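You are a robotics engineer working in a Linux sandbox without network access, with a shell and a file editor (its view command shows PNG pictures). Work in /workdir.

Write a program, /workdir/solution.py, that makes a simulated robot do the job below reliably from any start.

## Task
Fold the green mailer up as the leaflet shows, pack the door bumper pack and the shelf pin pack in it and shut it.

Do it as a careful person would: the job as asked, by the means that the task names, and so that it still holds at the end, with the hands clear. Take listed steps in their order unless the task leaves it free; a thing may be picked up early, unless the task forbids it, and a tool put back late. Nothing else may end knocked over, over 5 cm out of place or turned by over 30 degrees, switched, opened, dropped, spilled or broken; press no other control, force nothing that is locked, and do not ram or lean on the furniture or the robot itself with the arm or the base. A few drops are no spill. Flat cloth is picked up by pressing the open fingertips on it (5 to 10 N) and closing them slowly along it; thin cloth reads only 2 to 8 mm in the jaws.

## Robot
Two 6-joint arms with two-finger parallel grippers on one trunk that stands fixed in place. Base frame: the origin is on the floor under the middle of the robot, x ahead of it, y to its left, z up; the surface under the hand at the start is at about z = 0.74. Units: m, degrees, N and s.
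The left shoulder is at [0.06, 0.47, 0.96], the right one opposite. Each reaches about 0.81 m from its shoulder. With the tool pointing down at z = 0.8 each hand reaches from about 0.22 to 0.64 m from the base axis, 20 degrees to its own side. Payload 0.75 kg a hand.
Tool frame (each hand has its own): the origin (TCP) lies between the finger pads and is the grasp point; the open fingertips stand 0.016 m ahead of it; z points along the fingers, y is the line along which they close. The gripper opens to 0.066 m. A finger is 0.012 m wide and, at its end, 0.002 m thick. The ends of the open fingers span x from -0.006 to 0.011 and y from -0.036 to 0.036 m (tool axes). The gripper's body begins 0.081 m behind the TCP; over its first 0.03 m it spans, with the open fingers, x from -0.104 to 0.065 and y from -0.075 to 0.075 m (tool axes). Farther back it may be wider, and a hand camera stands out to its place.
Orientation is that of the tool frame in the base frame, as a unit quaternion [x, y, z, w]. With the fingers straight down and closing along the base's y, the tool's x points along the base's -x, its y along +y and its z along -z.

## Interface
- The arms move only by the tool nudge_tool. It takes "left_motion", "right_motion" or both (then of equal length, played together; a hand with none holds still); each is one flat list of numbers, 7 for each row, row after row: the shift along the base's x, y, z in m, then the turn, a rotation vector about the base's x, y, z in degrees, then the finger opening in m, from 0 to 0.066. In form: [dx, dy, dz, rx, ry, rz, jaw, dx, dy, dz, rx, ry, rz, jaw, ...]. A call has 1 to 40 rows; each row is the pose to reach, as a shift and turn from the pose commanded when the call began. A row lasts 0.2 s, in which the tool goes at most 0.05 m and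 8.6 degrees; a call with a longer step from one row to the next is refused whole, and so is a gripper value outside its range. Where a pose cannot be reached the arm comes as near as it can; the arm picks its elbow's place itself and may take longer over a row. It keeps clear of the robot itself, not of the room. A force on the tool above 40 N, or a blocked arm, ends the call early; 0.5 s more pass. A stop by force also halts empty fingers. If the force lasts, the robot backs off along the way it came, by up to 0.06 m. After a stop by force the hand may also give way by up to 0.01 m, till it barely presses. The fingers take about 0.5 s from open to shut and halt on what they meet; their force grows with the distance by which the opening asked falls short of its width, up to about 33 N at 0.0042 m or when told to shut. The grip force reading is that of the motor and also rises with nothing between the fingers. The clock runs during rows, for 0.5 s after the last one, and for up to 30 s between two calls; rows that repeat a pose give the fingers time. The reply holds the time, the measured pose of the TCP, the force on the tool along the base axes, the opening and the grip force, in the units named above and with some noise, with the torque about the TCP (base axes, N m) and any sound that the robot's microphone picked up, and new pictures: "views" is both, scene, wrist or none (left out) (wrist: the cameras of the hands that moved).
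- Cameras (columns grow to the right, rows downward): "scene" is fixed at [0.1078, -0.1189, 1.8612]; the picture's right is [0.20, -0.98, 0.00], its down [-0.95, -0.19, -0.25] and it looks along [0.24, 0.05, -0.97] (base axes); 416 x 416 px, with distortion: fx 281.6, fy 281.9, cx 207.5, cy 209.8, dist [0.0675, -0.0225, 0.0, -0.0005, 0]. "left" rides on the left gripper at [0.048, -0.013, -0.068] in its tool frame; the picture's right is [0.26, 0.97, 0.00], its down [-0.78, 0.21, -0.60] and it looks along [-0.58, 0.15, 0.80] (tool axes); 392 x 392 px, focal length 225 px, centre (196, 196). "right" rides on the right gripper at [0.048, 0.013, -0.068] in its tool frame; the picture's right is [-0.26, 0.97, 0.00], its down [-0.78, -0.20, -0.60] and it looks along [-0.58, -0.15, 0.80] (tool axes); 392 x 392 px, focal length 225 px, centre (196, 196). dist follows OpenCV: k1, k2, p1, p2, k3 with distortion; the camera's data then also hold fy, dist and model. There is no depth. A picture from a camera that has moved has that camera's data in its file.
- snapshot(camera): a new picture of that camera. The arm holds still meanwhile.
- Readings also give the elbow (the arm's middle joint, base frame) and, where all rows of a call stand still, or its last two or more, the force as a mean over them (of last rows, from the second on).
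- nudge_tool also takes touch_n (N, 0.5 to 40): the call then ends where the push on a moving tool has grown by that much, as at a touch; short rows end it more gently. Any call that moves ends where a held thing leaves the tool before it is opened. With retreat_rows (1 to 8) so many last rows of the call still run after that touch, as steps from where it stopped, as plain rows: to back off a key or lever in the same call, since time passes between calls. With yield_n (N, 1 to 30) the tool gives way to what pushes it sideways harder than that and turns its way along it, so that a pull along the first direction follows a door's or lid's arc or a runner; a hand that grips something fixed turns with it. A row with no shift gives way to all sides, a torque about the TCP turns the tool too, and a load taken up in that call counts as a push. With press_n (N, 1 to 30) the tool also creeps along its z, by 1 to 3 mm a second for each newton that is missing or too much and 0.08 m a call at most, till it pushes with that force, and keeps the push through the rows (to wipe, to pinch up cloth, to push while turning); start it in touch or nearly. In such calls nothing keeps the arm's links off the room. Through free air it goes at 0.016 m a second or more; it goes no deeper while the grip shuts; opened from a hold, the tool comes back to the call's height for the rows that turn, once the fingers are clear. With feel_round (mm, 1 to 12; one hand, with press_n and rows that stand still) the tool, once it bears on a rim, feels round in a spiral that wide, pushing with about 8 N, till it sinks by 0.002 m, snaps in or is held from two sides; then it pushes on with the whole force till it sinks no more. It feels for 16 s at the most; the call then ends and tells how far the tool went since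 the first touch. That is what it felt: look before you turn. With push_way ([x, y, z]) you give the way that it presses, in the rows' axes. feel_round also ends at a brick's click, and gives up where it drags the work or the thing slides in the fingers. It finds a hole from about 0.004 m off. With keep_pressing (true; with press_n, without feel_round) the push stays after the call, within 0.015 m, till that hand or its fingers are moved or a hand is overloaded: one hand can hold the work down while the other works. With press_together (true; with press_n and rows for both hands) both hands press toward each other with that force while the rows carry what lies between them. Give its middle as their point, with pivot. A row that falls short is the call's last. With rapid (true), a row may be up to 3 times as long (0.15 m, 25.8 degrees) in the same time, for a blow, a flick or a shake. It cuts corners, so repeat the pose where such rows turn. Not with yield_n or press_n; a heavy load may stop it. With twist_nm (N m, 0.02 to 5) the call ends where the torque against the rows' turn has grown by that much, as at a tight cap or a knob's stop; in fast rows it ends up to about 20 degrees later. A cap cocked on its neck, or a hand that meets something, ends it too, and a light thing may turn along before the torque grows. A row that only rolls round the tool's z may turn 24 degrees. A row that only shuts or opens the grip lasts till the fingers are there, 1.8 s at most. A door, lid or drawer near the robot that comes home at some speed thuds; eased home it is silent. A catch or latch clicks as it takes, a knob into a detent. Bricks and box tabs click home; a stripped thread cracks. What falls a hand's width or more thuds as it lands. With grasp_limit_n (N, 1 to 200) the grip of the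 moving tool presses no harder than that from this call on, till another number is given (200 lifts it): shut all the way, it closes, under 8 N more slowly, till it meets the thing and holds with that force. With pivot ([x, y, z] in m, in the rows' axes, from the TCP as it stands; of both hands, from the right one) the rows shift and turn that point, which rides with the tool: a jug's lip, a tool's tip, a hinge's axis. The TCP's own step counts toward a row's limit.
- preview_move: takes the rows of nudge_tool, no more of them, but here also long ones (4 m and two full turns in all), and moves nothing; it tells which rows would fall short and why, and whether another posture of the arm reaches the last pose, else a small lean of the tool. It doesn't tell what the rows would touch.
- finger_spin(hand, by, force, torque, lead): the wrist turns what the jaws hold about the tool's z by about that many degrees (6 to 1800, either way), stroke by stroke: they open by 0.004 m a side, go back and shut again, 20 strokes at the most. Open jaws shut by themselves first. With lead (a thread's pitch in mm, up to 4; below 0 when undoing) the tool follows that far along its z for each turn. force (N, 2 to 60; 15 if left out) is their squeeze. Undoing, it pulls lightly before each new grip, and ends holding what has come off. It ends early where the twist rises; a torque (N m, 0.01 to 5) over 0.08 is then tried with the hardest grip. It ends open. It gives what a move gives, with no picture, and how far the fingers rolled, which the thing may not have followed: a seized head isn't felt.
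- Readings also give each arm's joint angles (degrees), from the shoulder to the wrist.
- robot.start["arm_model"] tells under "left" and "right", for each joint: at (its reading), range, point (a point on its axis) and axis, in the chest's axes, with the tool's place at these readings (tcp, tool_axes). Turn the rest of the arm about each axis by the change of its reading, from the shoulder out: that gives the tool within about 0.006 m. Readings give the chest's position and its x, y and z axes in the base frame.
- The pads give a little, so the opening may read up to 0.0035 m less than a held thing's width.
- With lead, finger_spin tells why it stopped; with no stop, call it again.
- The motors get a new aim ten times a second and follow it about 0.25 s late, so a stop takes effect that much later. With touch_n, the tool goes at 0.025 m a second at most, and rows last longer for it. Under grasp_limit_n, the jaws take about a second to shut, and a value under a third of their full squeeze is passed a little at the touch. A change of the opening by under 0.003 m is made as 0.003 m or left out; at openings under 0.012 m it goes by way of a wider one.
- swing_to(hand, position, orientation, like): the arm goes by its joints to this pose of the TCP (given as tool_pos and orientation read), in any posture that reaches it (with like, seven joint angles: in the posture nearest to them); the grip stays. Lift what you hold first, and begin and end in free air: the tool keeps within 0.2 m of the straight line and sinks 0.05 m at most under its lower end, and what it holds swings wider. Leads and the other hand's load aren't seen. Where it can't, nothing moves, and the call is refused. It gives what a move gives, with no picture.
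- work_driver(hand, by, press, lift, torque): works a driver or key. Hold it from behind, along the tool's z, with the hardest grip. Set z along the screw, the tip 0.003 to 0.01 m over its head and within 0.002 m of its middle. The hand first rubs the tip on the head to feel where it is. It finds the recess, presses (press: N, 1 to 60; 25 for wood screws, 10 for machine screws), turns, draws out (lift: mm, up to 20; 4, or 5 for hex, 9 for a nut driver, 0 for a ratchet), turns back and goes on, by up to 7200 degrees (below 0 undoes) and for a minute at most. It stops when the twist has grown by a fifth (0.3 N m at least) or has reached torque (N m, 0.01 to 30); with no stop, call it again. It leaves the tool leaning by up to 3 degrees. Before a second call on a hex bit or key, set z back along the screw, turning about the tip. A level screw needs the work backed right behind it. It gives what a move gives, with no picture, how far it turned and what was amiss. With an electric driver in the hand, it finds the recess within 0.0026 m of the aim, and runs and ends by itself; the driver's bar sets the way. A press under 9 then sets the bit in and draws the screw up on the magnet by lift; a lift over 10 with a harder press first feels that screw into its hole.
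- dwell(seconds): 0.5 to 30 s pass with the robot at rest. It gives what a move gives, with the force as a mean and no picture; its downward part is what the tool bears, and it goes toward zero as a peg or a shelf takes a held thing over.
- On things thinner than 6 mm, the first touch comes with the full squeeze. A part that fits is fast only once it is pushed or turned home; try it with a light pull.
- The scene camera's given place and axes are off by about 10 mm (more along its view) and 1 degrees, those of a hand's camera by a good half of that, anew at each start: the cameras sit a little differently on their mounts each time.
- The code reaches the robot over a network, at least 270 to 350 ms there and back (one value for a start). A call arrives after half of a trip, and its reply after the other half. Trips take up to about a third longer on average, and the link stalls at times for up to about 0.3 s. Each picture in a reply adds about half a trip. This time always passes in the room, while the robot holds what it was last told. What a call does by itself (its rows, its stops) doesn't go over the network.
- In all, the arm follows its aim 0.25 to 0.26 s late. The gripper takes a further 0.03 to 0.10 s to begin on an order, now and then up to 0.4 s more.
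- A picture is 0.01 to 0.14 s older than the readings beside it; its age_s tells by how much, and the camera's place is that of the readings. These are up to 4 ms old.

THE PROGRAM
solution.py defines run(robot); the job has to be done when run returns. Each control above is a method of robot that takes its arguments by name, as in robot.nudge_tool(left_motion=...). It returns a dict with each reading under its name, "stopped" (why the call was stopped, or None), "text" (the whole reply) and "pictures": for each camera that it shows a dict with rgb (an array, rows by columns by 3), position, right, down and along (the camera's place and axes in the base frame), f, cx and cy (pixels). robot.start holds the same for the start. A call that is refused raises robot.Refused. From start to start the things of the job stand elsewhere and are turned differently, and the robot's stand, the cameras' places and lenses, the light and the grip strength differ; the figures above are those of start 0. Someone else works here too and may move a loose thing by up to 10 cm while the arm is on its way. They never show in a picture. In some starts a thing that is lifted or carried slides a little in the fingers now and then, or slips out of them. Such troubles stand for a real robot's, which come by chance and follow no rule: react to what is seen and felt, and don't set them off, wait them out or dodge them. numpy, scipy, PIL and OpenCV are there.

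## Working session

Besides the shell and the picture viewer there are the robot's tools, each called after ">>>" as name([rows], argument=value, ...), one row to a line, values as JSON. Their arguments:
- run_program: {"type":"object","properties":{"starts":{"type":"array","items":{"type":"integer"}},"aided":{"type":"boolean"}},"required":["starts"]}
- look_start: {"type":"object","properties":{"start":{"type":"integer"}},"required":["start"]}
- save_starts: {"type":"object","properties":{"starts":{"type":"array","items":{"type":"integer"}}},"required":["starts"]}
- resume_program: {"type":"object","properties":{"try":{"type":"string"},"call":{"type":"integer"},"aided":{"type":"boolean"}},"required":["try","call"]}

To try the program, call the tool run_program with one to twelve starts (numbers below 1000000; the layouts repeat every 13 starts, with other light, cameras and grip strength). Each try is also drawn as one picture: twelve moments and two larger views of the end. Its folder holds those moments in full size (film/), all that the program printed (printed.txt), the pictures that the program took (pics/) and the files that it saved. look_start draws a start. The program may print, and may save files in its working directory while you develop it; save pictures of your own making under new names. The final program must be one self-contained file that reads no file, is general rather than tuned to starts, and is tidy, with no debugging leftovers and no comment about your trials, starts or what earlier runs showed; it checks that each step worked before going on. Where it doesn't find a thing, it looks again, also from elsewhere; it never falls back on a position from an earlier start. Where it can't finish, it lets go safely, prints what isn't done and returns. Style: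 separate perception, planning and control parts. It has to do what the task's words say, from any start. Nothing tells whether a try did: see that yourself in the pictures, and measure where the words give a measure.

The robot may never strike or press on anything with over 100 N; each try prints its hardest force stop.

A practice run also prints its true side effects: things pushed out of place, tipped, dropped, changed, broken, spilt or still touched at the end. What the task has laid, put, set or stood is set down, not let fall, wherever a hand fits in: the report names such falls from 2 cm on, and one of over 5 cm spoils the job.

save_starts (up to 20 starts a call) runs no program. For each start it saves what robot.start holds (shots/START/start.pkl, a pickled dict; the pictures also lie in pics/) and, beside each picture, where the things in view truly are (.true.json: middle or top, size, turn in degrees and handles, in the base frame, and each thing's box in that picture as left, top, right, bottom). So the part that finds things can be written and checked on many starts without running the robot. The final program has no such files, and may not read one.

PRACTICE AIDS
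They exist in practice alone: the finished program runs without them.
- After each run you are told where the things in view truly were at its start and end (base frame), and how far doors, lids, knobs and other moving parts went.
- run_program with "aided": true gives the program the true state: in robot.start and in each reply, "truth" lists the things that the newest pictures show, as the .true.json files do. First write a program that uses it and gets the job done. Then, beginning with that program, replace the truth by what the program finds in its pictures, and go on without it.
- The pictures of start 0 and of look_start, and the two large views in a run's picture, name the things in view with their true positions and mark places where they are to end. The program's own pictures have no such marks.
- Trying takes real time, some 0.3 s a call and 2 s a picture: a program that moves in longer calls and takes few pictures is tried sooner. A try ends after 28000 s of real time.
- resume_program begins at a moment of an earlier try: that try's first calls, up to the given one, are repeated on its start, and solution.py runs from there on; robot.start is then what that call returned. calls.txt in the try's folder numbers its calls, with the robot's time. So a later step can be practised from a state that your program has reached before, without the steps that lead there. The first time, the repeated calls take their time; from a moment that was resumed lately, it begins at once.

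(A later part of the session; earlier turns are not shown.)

>>> run_program(starts=[120,66,70,63,51,64], aided=true)

```text
start 120: the program ran to its end; ended at 900 s after 292 calls; force stops 0; side effects: none; picture: runs/079_start120/film.png
truly, at the start (base frame, m): green mailer middle [0.32, -0.081, 0.741], turned -81.0 degrees; door bumper pack middle [0.381, -0.388, 0.749], turned 30.0 degrees; green mailer inside top [0.324, -0.081, 0.743], turned -81.0 degrees; shelf pin pack middle [0.485, 0.216, 0.749], turned -20.0 degrees; green mailer left outer wall middle [0.298, 0.052, 0.741], turned to 0.0 degrees (shut 90.0, open 0.0); green mailer left back ear middle [0.392, 0.061, 0.741], turned to 0.0 degrees (shut 90.0, open 0.0); green mailer left wall top middle [0.293, 0.086, 0.741], turned to 0.0 degrees (shut 90.0, open 0.0); green mailer left inner wall middle [0.287, 0.12, 0.741], turned to 0.0 degrees (shut 90.0, open 0.0); mailer leaflet middle [0.655, -0.468, 0.873], turned -79.0 degrees; green mailer back wall middle [0.414, -0.066, 0.741], turned to -0.0 degrees (shut 90.0, open 0.0); green mailer left front ear middle [0.206, 0.031, 0.741], turned to -0.0 degrees (shut 90.0, open 0.0); green mailer left lid wing middle [0.49, 0.063, 0.741], turned to 0.0 degrees (shut 90.0, open 0.0); green mailer right inner wall middle [0.352, -0.283, 0.741], turned to 0.0 degrees (shut 90.0, open 0.0); green mailer front wall middle [0.226, -0.096, 0.741], turned to 0.0 degrees (shut 90.0, open 0.0); green mailer lid middle [0.507, -0.051, 0.741], turned to -0.0 degrees (shut 90.0, open 0.0); green mailer right wall top middle [0.347, -0.249, 0.741], turned to 0.0 degrees (shut 90.0, open 0.0)
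truly, at the end (base frame, m): green mailer middle [0.358, 0.077, 0.741], turned -90.0 degrees; door bumper pack middle [0.381, -0.388, 0.749], turned 30.0 degrees; green mailer inside top [0.362, 0.077, 0.743], turned -90.0 degrees; shelf pin pack middle [0.334, 0.451, 0.749], turned 1.0 degrees; green mailer right lid wing middle [0.458, -0.039, 0.856], turned to 0.2 degrees (shut 90.0, open 0.0); green mailer left inner wall middle [0.359, 0.244, 0.818], turned to 13.6 degrees (shut 90.0, open 0.0); green mailer right wall top middle [0.358, -0.023, 0.805], turned to 80.6 degrees (shut 90.0, open 0.0); green mailer tuck flap middle [0.511, 0.076, 0.928], turned to -0.7 degrees (shut 90.0, open 0.0); green mailer left wall top middle [0.359, 0.227, 0.789], turned to 1.2 degrees (shut 90.0, open 0.0); green mailer left lid wing middle [0.456, 0.192, 0.858], turned to 8.8 degrees (shut 90.0, open 0.0); green mailer lid middle [0.457, 0.076, 0.855], turned to -37.2 degrees (shut 90.0, open 0.0); green mailer left front ear middle [0.323, 0.178, 0.771], turned to 87.3 degrees (shut 90.0, open 0.0); green mailer right outer wall middle [0.358, -0.027, 0.773], turned to 89.6 degrees (shut 90.0, open 0.0); green mailer right inner wall middle [0.358, -0.02, 0.775], turned to 98.6 degrees (shut 90.0, open 0.0); green mailer left outer wall middle [0.358, 0.202, 0.764], turned to 45.4 degrees (shut 90.0, open 0.0); green mailer left back ear middle [0.393, 0.178, 0.771], turned to 87.8 degrees (shut 90.0, open 0.0)
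truly, parts that move: green mailer left outer wall turns from 90 (shut) to 0 (open) degrees: 0 at the start, 0 to 90.4 on the way, 45.4 at the end; green mailer left back ear turns from 90 (shut) to 0 (open) degrees: 0 at the start, -56 to 151.2 on the way, 87.8 at the end; green mailer left wall top turns from 90 (shut) to 0 (open) degrees: 0 at the start, -0.6 to 7.6 on the way, 1.2 at the end; green mailer left inner wall turns from 90 (shut) to 0 (open) degrees: 0 at the start, 0 to 22.8 on the way, 13.6 at the end; green mailer back wall turns from 90 (shut) to 0 (open) degrees: -0 at the start, -0.1 to 102.9 on the way, 91.2 at the end; green mailer left front ear turns from 90 (shut) to 0 (open) degrees: -0 at the start, -47.9 to 148.7 on the way, 87.3 at the end; green mailer left lid wing turns from 90 (shut) to 0 (open) degrees: 0 at the start, -1.1 to 44.5 on the way, 8.8 at the end; green mailer right inner wall turns from 90 (shut) to 0 (open) degrees: 0 at the start, 0 to 112.6 on the way, 98.6 at the end

start 66: the program ran to its end; ended at 987 s after 320 calls; force stops 0; side effects: none; picture: runs/079_start66/film.png
truly, at the start (base frame, m): green mailer middle [0.271, 0.039, 0.741], turned -101.0 degrees; door bumper pack middle [0.37, -0.211, 0.749], turned 131.0 degrees; green mailer inside top [0.275, 0.039, 0.743], turned -101.0 degrees; shelf pin pack middle [0.575, 0.235, 0.749], turned -8.0 degrees; green mailer right back ear middle [0.339, -0.105, 0.741], turned to 0.0 degrees (shut 90.0, open 0.0); green mailer right outer wall middle [0.245, -0.093, 0.741], turned to 0.0 degrees (shut 90.0, open 0.0); green mailer right wall top middle [0.239, -0.128, 0.741], turned to 0.0 degrees (shut 90.0, open 0.0); green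 mailer right lid wing middle [0.436, -0.11, 0.741], turned to 0.0 degrees (shut 90.0, open 0.0); green mailer right inner wall middle [0.232, -0.161, 0.741], turned to 0.0 degrees (shut 90.0, open 0.0); green mailer back wall middle [0.365, 0.021, 0.741], turned to -0.0 degrees (shut 90.0, open 0.0); green mailer left outer wall middle [0.296, 0.172, 0.741], turned to 0.0 degrees (shut 90.0, open 0.0); green mailer left wall top middle [0.303, 0.206, 0.741], turned to 0.0 degrees (shut 90.0, open 0.0); green mailer left back ear middle [0.388, 0.148, 0.741], turned to 0.0 degrees (shut 90.0, open 0.0); green mailer left inner wall middle [0.309, 0.24, 0.741], turned to 0.0 degrees (shut 90.0, open 0.0); green mailer lid middle [0.457, 0.003, 0.741], turned to -0.0 degrees (shut 90.0, open 0.0); green mailer left front ear middle [0.203, 0.183, 0.741], turned to -0.0 degrees (shut 90.0, open 0.0)
truly, at the end (base frame, m): green mailer middle [0.369, 0.079, 0.741], turned -91.0 degrees; door bumper pack middle [0.359, -0.379, 0.749], turned -180.0 degrees; green mailer inside top [0.373, 0.079, 0.743], turned -91.0 degrees; shelf pin pack middle [0.344, 0.447, 0.749], turned 180.0 degrees; green mailer right lid wing middle [0.462, -0.039, 0.859], turned to 0.1 degrees (shut 90.0, open 0.0); green mailer left inner wall middle [0.373, 0.245, 0.819], turned to 11.6 degrees (shut 90.0, open 0.0); green mailer right wall top middle [0.366, -0.021, 0.805], turned to 81.2 degrees (shut 90.0, open 0.0); green mailer tuck flap middle [0.511, 0.075, 0.935], turned to -1.3 degrees (shut 90.0, open 0.0); green mailer left wall top middle [0.373, 0.228, 0.79], turned to 3.0 degrees (shut 90.0, open 0.0); green mailer left lid wing middle [0.465, 0.192, 0.861], turned to 7.8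 degrees (shut 90.0, open 0.0); green mailer lid middle [0.464, 0.076, 0.858], turned to -32.4 degrees (shut 90.0, open 0.0); green mailer left front ear middle [0.337, 0.18, 0.771], turned to 88.2 degrees (shut 90.0, open 0.0); green mailer right outer wall middle [0.366, -0.025, 0.773], turned to 89.6 degrees (shut 90.0, open 0.0); green mailer right inner wall middle [0.367, -0.018, 0.775], turned to 98.1 degrees (shut 90.0, open 0.0); green mailer left outer wall middle [0.372, 0.204, 0.764], turned to 46.2 degrees (shut 90.0, open 0.0); green mailer left back ear middle [0.406, 0.179, 0.771], turned to 87.8 degrees (shut 90.0, open 0.0)
truly, parts that move: green mailer right back ear turns from 90 (shut) to 0 (open) degrees: 0 at the start, -27.8 to 153.6 on the way, 89.6 at the end; green mailer right outer wall turns from 90 (shut) to 0 (open) degrees: 0 at the start, -1.1 to 92.2 on the way, 89.6 at the end; green mailer right wall top turns from 90 (shut) to 0 (open) degrees: 0 at the start, -0.3 to 98 on the way, 81.2 at the end; green mailer right lid wing turns from 90 (shut) to 0 (open) degrees: 0 at the start, 0 to 0.1 on the way, 0.1 at the end; green mailer right inner wall turns from 90 (shut) to 0 (open) degrees: 0 at the start, 0 to 110.8 on the way, 98.1 at the end; green mailer back wall turns from 90 (shut) to 0 (open) degrees: -0 at the start, -0 to 100.3 on the way, 91.2 at the end; green mailer left outer wall turns from 90 (shut) to 0 (open) degrees: 0 at the start, 0 to 90.5 on the way, 46.2 at the end; green mailer left wall top turns from 90 (shut) to 0 (open) degrees: 0 at the start, 0 to 9.1 on the way, 3 at the end

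start 70: the program ran to its end; ended at 947 s after 303 calls; force stops 0; side effects: none; picture: runs/079_start70/film.png
truly, at the start (base frame, m): green mailer middle [0.369, 0.166, 0.741], turned -81.0 degrees; door bumper pack middle [0.478, -0.191, 0.749], turned 8.0 degrees; green mailer inside top [0.373, 0.167, 0.743], turned -81.0 degrees; shelf pin pack middle [0.604, 0.399, 0.749], turned -91.0 degrees; green mailer right inner wall middle [0.401, -0.035, 0.741], turned to 0.0 degrees (shut 90.0, open 0.0); green mailer right wall top middle [0.396, -0.001, 0.741], turned to 0.0 degrees (shut 90.0, open 0.0); green mailer right outer wall middle [0.39, 0.033, 0.741], turned to 0.0 degrees (shut 90.0, open 0.0); green mailer right front ear middle [0.296, 0.025, 0.741], turned to -0.0 degrees (shut 90.0, open 0.0); green mailer left inner wall middle [0.337, 0.368, 0.741], turned to 0.0 degrees (shut 90.0, open 0.0); green mailer left wall top middle [0.342, 0.334, 0.741], turned to 0.0 degrees (shut 90.0, open 0.0); green mailer left outer wall middle [0.347, 0.3, 0.741], turned to 0.0 degrees (shut 90.0, open 0.0); green mailer left back ear middle [0.442, 0.308, 0.741], turned to 0.0 degrees (shut 90.0, open 0.0); green mailer right back ear middle [0.482, 0.054, 0.741], turned to 0.0 degrees (shut 90.0, open 0.0); green mailer left front ear middle [0.255, 0.279, 0.741], turned to -0.0 degrees (shut 90.0, open 0.0); green mailer left lid wing middle [0.539, 0.311, 0.741], turned to 0.0 degrees (shut 90.0, open 0.0); green mailer front wall middle [0.275, 0.151, 0.741], turned to 0.0 degrees (shut 90.0, open 0.0)
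truly, at the end (base frame, m): green mailer middle [0.365, 0.082, 0.741], turned -92.0 degrees; door bumper pack middle [0.358, -0.376, 0.749], turned -1.0 degrees; green mailer inside top [0.369, 0.082, 0.743], turned -92.0 degrees; shelf pin pack middle [0.34, 0.453, 0.749], turned 0.0 degrees; green mailer right lid wing middle [0.459, -0.038, 0.858], turned to 0.1 degrees (shut 90.0, open 0.0); green mailer left inner wall middle [0.372, 0.25, 0.818], turned to 11.0 degrees (shut 90.0, open 0.0); green mailer right wall top middle [0.361, -0.018, 0.805], turned to 81.6 degrees (shut 90.0, open 0.0); green mailer tuck flap middle [0.513, 0.076, 0.931], turned to -1.3 degrees (shut 90.0, open 0.0); green mailer left wall top middle [0.372, 0.232, 0.789], turned to 3.0 degrees (shut 90.0, open 0.0); green mailer left lid wing middle [0.466, 0.193, 0.859], turned to 7.0 degrees (shut 90.0, open 0.0); green mailer lid middle [0.463, 0.078, 0.856], turned to -35.0 degrees (shut 90.0, open 0.0); green mailer left front ear middle [0.335, 0.184, 0.771], turned to 87.3 degrees (shut 90.0, open 0.0); green mailer right outer wall middle [0.361, -0.022, 0.773], turned to 89.6 degrees (shut 90.0, open 0.0); green mailer right inner wall middle [0.361, -0.015, 0.774], turned to 97.6 degrees (shut 90.0, open 0.0); green mailer left outer wall middle [0.371, 0.207, 0.764], turned to 45.2 degrees (shut 90.0, open 0.0); green mailer left back ear middle [0.404, 0.181, 0.771], turned to 87.8 degrees (shut 90.0, open 0.0)
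truly, parts that move: green mailer right inner wall turns from 90 (shut) to 0 (open) degrees: 0 at the start, 0 to 110.7 on the way, 97.6 at the end; green mailer right wall top turns from 90 (shut) to 0 (open) degrees: 0 at the start, -0.4 to 96.7 on the way, 81.6 at the end; green mailer right outer wall turns from 90 (shut) to 0 (open) degrees: 0 at the start, -0.6 to 90.4 on the way, 89.6 at the end; green mailer right front ear turns from 90 (shut) to 0 (open) degrees: -0 at the start, -46.8 to 153.8 on the way, 89.6 at the end; green mailer left inner wall turns from 90 (shut) to 0 (open) degrees: 0 at the start, 0 to 18.7 on the way, 11 at the end; green mailer left wall top turns from 90 (shut) to 0 (open) degrees: 0 at the start, 0 to 9.3 on the way, 3 at the end; green mailer left outer wall turns from 90 (shut) to 0 (open) degrees: 0 at the start, 0 to 90.7 on the way, 45.2 at the end; green mailer left back ear turns from 90 (shut) to 0 (open) degrees: 0 at the start, -43 to 151 on the way, 87.8 at the end

start 63: the program ran to its end; ended at 946 s after 312 calls; force stops 0; side effects: none; picture: runs/079_start63/film.png
truly, at the start (base frame, m): green mailer middle [0.31, 0.031, 0.741], turned -73.0 degrees; door bumper pack middle [0.371, -0.308, 0.749], turned -1.0 degrees; green mailer inside top [0.313, 0.032, 0.743], turned -73.0 degrees; shelf pin pack middle [0.35, 0.303, 0.749], turned 130.0 degrees; green mailer right outer wall middle [0.35, -0.098, 0.741], turned to 0.0 degrees (shut 90.0, open 0.0); green mailer right wall top middle [0.36, -0.131, 0.741], turned to 0.0 degrees (shut 90.0, open 0.0); green mailer right inner wall middle [0.371, -0.164, 0.741], turned to 0.0 degrees (shut 90.0, open 0.0); green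 mailer right front ear middle [0.258, -0.12, 0.741], turned to -0.0 degrees (shut 90.0, open 0.0); green mailer right back ear middle [0.438, -0.064, 0.741], turned to 0.0 degrees (shut 90.0, open 0.0); green mailer left back ear middle [0.361, 0.182, 0.741], turned to 0.0 degrees (shut 90.0, open 0.0); green mailer front wall middle [0.219, 0.002, 0.741], turned to 0.0 degrees (shut 90.0, open 0.0); green mailer back wall middle [0.401, 0.059, 0.741], turned to -0.0 degrees (shut 90.0, open 0.0); green mailer left lid wing middle [0.457, 0.198, 0.741], turned to 0.0 degrees (shut 90.0, open 0.0); green mailer left wall top middle [0.259, 0.193, 0.741], turned to 0.0 degrees (shut 90.0, open 0.0); green mailer left outer wall middle [0.269, 0.159, 0.741], turned to 0.0 degrees (shut 90.0, open 0.0); green mailer left inner wall middle [0.249, 0.225, 0.741], turned to 0.0 degrees (shut 90.0, open 0.0)
truly, at the end (base frame, m): green mailer middle [0.371, 0.078, 0.741], turned -92.0 degrees; door bumper pack middle [0.366, -0.373, 0.749], turned 1.0 degrees; green mailer inside top [0.375, 0.078, 0.743], turned -92.0 degrees; shelf pin pack middle [0.345, 0.451, 0.749], turned -180.0 degrees; green mailer right lid wing middle [0.464, -0.042, 0.857], turned to 0.2 degrees (shut 90.0, open 0.0); green mailer left inner wall middle [0.377, 0.242, 0.82], turned to 14.4 degrees (shut 90.0, open 0.0); green mailer right wall top middle [0.367, -0.022, 0.805], turned to 80.1 degrees (shut 90.0, open 0.0); green mailer tuck flap middle [0.519, 0.072, 0.931], turned to -1.0 degrees (shut 90.0, open 0.0); green mailer left wall top middle [0.377, 0.226, 0.79], turned to 1.8 degrees (shut 90.0, open 0.0); green mailer lid middle [0.468, 0.074, 0.856], turned to -35.3 degrees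 (shut 90.0, open 0.0); green mailer left lid wing middle [0.471, 0.189, 0.859], turned to 9.0 degrees (shut 90.0, open 0.0); green mailer left front ear middle [0.34, 0.18, 0.771], turned to 88.2 degrees (shut 90.0, open 0.0); green mailer right outer wall middle [0.367, -0.026, 0.773], turned to 89.7 degrees (shut 90.0, open 0.0); green mailer right inner wall middle [0.367, -0.019, 0.775], turned to 99.2 degrees (shut 90.0, open 0.0); green mailer left outer wall middle [0.376, 0.203, 0.765], turned to 47.0 degrees (shut 90.0, open 0.0); green mailer left back ear middle [0.409, 0.177, 0.771], turned to 87.9 degrees (shut 90.0, open 0.0)
truly, parts that move: green mailer right outer wall turns from 90 (shut) to 0 (open) degrees: 0 at the start, -0.2 to 90.5 on the way, 89.7 at the end; green mailer right wall top turns from 90 (shut) to 0 (open) degrees: 0 at the start, -0.5 to 92 on the way, 80.1 at the end; green mailer right inner wall turns from 90 (shut) to 0 (open) degrees: 0 at the start, 0 to 116.5 on the way, 99.2 at the end; green mailer right front ear turns from 90 (shut) to 0 (open) degrees: -0 at the start, -50.5 to 156.9 on the way, 89.6 at the end; green mailer right back ear turns from 90 (shut) to 0 (open) degrees: 0 at the start, -43.5 to 152 on the way, 90.8 at the end; green mailer left back ear turns from 90 (shut) to 0 (open) degrees: 0 at the start, -43.5 to 151.7 on the way, 87.9 at the end; green mailer front wall turns from 90 (shut) to 0 (open) degrees: 0 at the start, 0 to 152.6 on the way, 91.2 at the end; green mailer back wall turns from 90 (shut) to 0 (open) degrees: -0 at the start, -0 to 104.3 on the way, 91.2 at the end

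start 51: the program ran to its end; ended at 1018 s after 350 calls; force stops 0; side effects: none; picture: runs/079_start51/film.png
truly, at the start (base frame, m): green mailer middle [0.407, -0.004, 0.741], turned -32.0 degrees; door bumper pack middle [0.409, -0.289, 0.749], turned 160.0 degrees; green mailer inside top [0.409, 0.0, 0.743], turned -32.0 degrees; shelf pin pack middle [0.523, 0.384, 0.749], turned -52.0 degrees; green mailer left back ear middle [0.348, 0.144, 0.741], turned to 0.0 degrees (shut 90.0, open 0.0); green mailer left outer wall middle [0.293, 0.067, 0.741], turned to 0.0 degrees (shut 90.0, open 0.0); green mailer left wall top middle [0.263, 0.086, 0.741], turned to 0.0 degrees (shut 90.0, open 0.0); green mailer left inner wall middle [0.234, 0.104, 0.741], turned to 0.0 degrees (shut 90.0, open 0.0); green mailer front wall middle [0.357, -0.085, 0.741], turned to 0.0 degrees (shut 90.0, open 0.0); green mailer left front ear middle [0.248, -0.016, 0.741], turned to -0.0 degrees (shut 90.0, open 0.0); green mailer left lid wing middle [0.41, 0.219, 0.741], turned to 0.0 degrees (shut 90.0, open 0.0); green mailer back wall middle [0.458, 0.078, 0.741], turned to -0.0 degrees (shut 90.0, open 0.0); green mailer lid middle [0.507, 0.157, 0.741], turned to 0.0 degrees (shut 90.0, open 0.0); green mailer right front ear middle [0.467, -0.152, 0.741], turned to -0.0 degrees (shut 90.0, open 0.0); green mailer tuck flap middle [0.555, 0.234, 0.741], turned to -0.0 degrees (shut 90.0, open 0.0); green mailer right outer wall middle [0.522, -0.075, 0.741], turned to 0.0 degrees (shut 90.0, open 0.0)
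truly, at the end (base frame, m): green mailer middle [0.364, 0.082, 0.741], turned -89.0 degrees; door bumper pack middle [0.362, -0.374, 0.749], turned -179.0 degrees; green mailer inside top [0.368, 0.082, 0.743], turned -89.0 degrees; shelf pin pack middle [0.342, 0.452, 0.749], turned 0.0 degrees; green mailer right lid wing middle [0.469, -0.032, 0.857], turned to 0.3 degrees (shut 90.0, open 0.0); green mailer left inner wall middle [0.363, 0.265, 0.804], turned to 1.2 degrees (shut 90.0, open 0.0); green mailer right wall top middle [0.365, -0.018, 0.805], turned to 82.0 degrees (shut 90.0, open 0.0); green mailer tuck flap middle [0.52, 0.084, 0.929], turned to -1.3 degrees (shut 90.0, open 0.0); green mailer left wall top middle [0.363, 0.238, 0.782], turned to 1.1 degrees (shut 90.0, open 0.0); green mailer left lid wing middle [0.465, 0.199, 0.858], turned to 7.5 degrees (shut 90.0, open 0.0); green mailer left front ear middle [0.329, 0.182, 0.771], turned to 88.9 degrees (shut 90.0, open 0.0); green mailer lid middle [0.467, 0.083, 0.856], turned to -32.1 degrees (shut 90.0, open 0.0); green mailer right outer wall middle [0.365, -0.021, 0.773], turned to 89.6 degrees (shut 90.0, open 0.0); green mailer right inner wall middle [0.365, -0.014, 0.774], turned to 97.3 degrees (shut 90.0, open 0.0); green mailer left outer wall middle [0.363, 0.211, 0.761], turned to 37.5 degrees (shut 90.0, open 0.0); green mailer left back ear middle [0.401, 0.186, 0.773], turned to 82.1 degrees (shut 90.0, open 0.0)
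truly, parts that move: green mailer left back ear turns from 90 (shut) to 0 (open) degrees: 0 at the start, -28.3 to 149.1 on the way, 82.1 at the end; green mailer left outer wall turns from 90 (shut) to 0 (open) degrees: 0 at the start, 0 to 91.9 on the way, 37.5 at the end; green mailer left wall top turns from 90 (shut) to 0 (open) degrees: 0 at the start, -0.1 to 11.7 on the way, 1.1 at the end; green mailer left inner wall turns from 90 (shut) to 0 (open) degrees: 0 at the start, 0 to 9.3 on the way, 1.2 at the end; green mailer front wall turns from 90 (shut) to 0 (open) degrees: 0 at the start, 0 to 153.3 on the way, 91.2 at the end; green mailer left front ear turns from 90 (shut) to 0 (open) degrees: -0 at the start, -53.1 to 152.7 on the way, 88.9 at the end; green mailer left lid wing turns from 90 (shut) to 0 (open) degrees: 0 at the start, -2.1 to 44.6 on the way, 7.5 at the end; green mailer back wall turns from 90 (shut) to 0 (open) degrees: -0 at the start, -0 to 103.8 on the way, 87.1 at the end

start 64: the program ran to its end; ended at 931 s after 302 calls; force stops 0; side effects: none; picture: runs/079_start64/film.png
truly, at the start (base frame, m): green mailer middle [0.407, -0.004, 0.741], turned -32.0 degrees; door bumper pack middle [0.409, -0.289, 0.749], turned 160.0 degrees; green mailer inside top [0.409, 0.0, 0.743], turned -32.0 degrees; shelf pin pack middle [0.523, 0.384, 0.749], turned -52.0 degrees; green mailer front wall middle [0.357, -0.085, 0.741], turned to 0.0 degrees (shut 90.0, open 0.0); green mailer left back ear middle [0.348, 0.144, 0.741], turned to 0.0 degrees (shut 90.0, open 0.0); green mailer left outer wall middle [0.293, 0.067, 0.741], turned to 0.0 degrees (shut 90.0, open 0.0); green mailer left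 wall top middle [0.263, 0.086, 0.741], turned to 0.0 degrees (shut 90.0, open 0.0); green mailer left inner wall middle [0.234, 0.104, 0.741], turned to 0.0 degrees (shut 90.0, open 0.0); green mailer right front ear middle [0.467, -0.152, 0.741], turned to -0.0 degrees (shut 90.0, open 0.0); green mailer left front ear middle [0.248, -0.016, 0.741], turned to -0.0 degrees (shut 90.0, open 0.0); green mailer left lid wing middle [0.41, 0.219, 0.741], turned to 0.0 degrees (shut 90.0, open 0.0); green mailer back wall middle [0.458, 0.078, 0.741], turned to -0.0 degrees (shut 90.0, open 0.0); green mailer right outer wall middle [0.522, -0.075, 0.741], turned to 0.0 degrees (shut 90.0, open 0.0); green mailer lid middle [0.507, 0.157, 0.741], turned to 0.0 degrees (shut 90.0, open 0.0); green mailer right wall top middle [0.552, -0.093, 0.741], turned to 0.0 degrees (shut 90.0, open 0.0)
truly, at the end (base frame, m): green mailer middle [0.359, 0.085, 0.741], turned -91.0 degrees; door bumper pack middle [0.365, -0.373, 0.749], turned -179.0 degrees; green mailer inside top [0.363, 0.085, 0.743], turned -91.0 degrees; shelf pin pack middle [0.34, 0.451, 0.749], turned 1.0 degrees; green mailer right lid wing middle [0.464, -0.032, 0.855], turned to 0.2 degrees (shut 90.0, open 0.0); green mailer left inner wall middle [0.362, 0.264, 0.808], turned to 6.5 degrees (shut 90.0, open 0.0); green mailer right wall top middle [0.358, -0.015, 0.805], turned to 83.6 degrees (shut 90.0, open 0.0); green mailer tuck flap middle [0.521, 0.083, 0.925], turned to -0.5 degrees (shut 90.0, open 0.0); green mailer left wall top middle [0.361, 0.241, 0.782], turned to 5.0 degrees (shut 90.0, open 0.0); green mailer left front ear middle [0.325, 0.187, 0.772], turned to 88.3 degrees (shut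 90.0, open 0.0); green mailer left lid wing middle [0.464, 0.199, 0.857], turned to 8.8 degrees (shut 90.0, open 0.0); green mailer lid middle [0.465, 0.084, 0.854], turned to -34.9 degrees (shut 90.0, open 0.0); green mailer right outer wall middle [0.357, -0.018, 0.773], turned to 89.6 degrees (shut 90.0, open 0.0); green mailer right inner wall middle [0.358, -0.011, 0.774], turned to 95.7 degrees (shut 90.0, open 0.0); green mailer left outer wall middle [0.361, 0.214, 0.761], turned to 37.6 degrees (shut 90.0, open 0.0); green mailer left back ear middle [0.398, 0.189, 0.773], turned to 81.9 degrees (shut 90.0, open 0.0)
truly, parts that move: green mailer front wall turns from 90 (shut) to 0 (open) degrees: 0 at the start, 0 to 149.6 on the way, 89.3 at the end; green mailer left back ear turns from 90 (shut) to 0 (open) degrees: 0 at the start, -35.7 to 151.3 on the way, 81.9 at the end; green mailer left outer wall turns from 90 (shut) to 0 (open) degrees: 0 at the start, 0 to 91 on the way, 37.6 at the end; green mailer left wall top turns from 90 (shut) to 0 (open) degrees: 0 at the start, 0 to 13.7 on the way, 5 at the end; green mailer left inner wall turns from 90 (shut) to 0 (open) degrees: 0 at the start, 0 to 14 on the way, 6.5 at the end; green mailer right front ear turns from 90 (shut) to 0 (open) degrees: -0 at the start, -39.7 to 157.6 on the way, 89.8 at the end; green mailer left front ear turns from 90 (shut) to 0 (open) degrees: -0 at the start, -39.7 to 150.9 on the way, 88.3 at the end; green mailer left lid wing turns from 90 (shut) to 0 (open) degrees: 0 at the start, -0.2 to 44.8 on the way, 8.8 at the end
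```

```bash
cd /workdir; ls; ls dev | head -100; python3 dev/locks.py 079
```

```text
dev
pics
runs
shots
solution.py
src
start0
v
b.sh
build.py
chk.py
ctl0.py
dd.sh
df.py
dr.sh
dry.py
e1.py
e10.py
e11.py
e12.py
e13.py
e14.py
e15.py
e16.py
e17.py
e18.py
e19.py
e2.py
e20.py
e21.py
e22.py
e23.py
e24.py
e25.py
e26.py
e27.py
e28.py
e29.py
e3.py
e30.py
e31.py
e32.py
e4.py
e5.py
e6.py
e7.py
e8.py
e9.py
ed.py
ev.py
ev2.py
evf.py
evp.py
f.sh
final.py
final_v1.py
final_v2.py
flat.py
give.py
h.py
hold.py
j.py
jt.py
kin.py
lib0.py
locks.py
log.py
mk.sh
mkset.py
mont.py
o.py
ortho.py
out.sh
packset.py
pick.py
pics.py
plot.py
servo.py
set.pkl
set2.pkl
showp.py
tr.py
truepose.pkl
x0.py
079/120 r UP f/b 91/85 ears 92/91 o/t/i 90/48/42 R92.1 z1.3 E92.1 z1.1 D92.0 z-0.1 D91.2 98/57 z-0.6 OVER 91/91 89/98/56 SHUT 67/113 CC 80
079/51 r UP f/b 92/82 ears 94/91 o/t/i 90/44/45 R? z1.5 E? z0.1 D? z1.6 D? 69/86 z3.5 OVER 91/? 89/69/88 SHUT 62/118 67 70 71 73 74 CC
079/63 r UP f/b 91/83 ears 92/91 o/t/i 90/49/42 R92.1 z1.9 E92.0 z0.1 D91.9 z0.9 D84.9 92/66 z1.5 OVER 91/91 89/92/65 SHUT 63/116 70 79 CC 80
079/64 r UP f/b 90/83 ears 93/92 o/t/i 90/65/22 R91.2 z2.3 E91.2 z-0.1 D91.1 z1. D85.7 96/59 z2.7 OVER 89/86 89/98/57 SHUT 64/116 CC 81
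079/66 r UP f/b 91/82 ears 92/95 o/t/i 90/74/13 R91.2 z1.9 E91.1 z1.4 D90.8 z0.6 D89.1 98/57 z-0.3 OVER 91/? 89/98/57 SHUT 69/111 CC
079/70 r UP f/b 91/84 ears 91/90 o/t/i 90/50/41 R92.1 z1.4 E92.0 z-0.7 D91.9 z0.2 D85.3 94/61 z2.3 OVER 91/91 89/97/58 SHUT 69/111 CC 81
```

```bash
cd /workdir; wc -l src/*.py
```

```text
    71 src/a_head.py
   102 src/b_arm.py
   173 src/c_mailer.py
   352 src/d_see.py
   406 src/e_plan.py
   237 src/f_ctl.py
   591 src/g_job.py
    14 src/h_run.py
  1946 total
```

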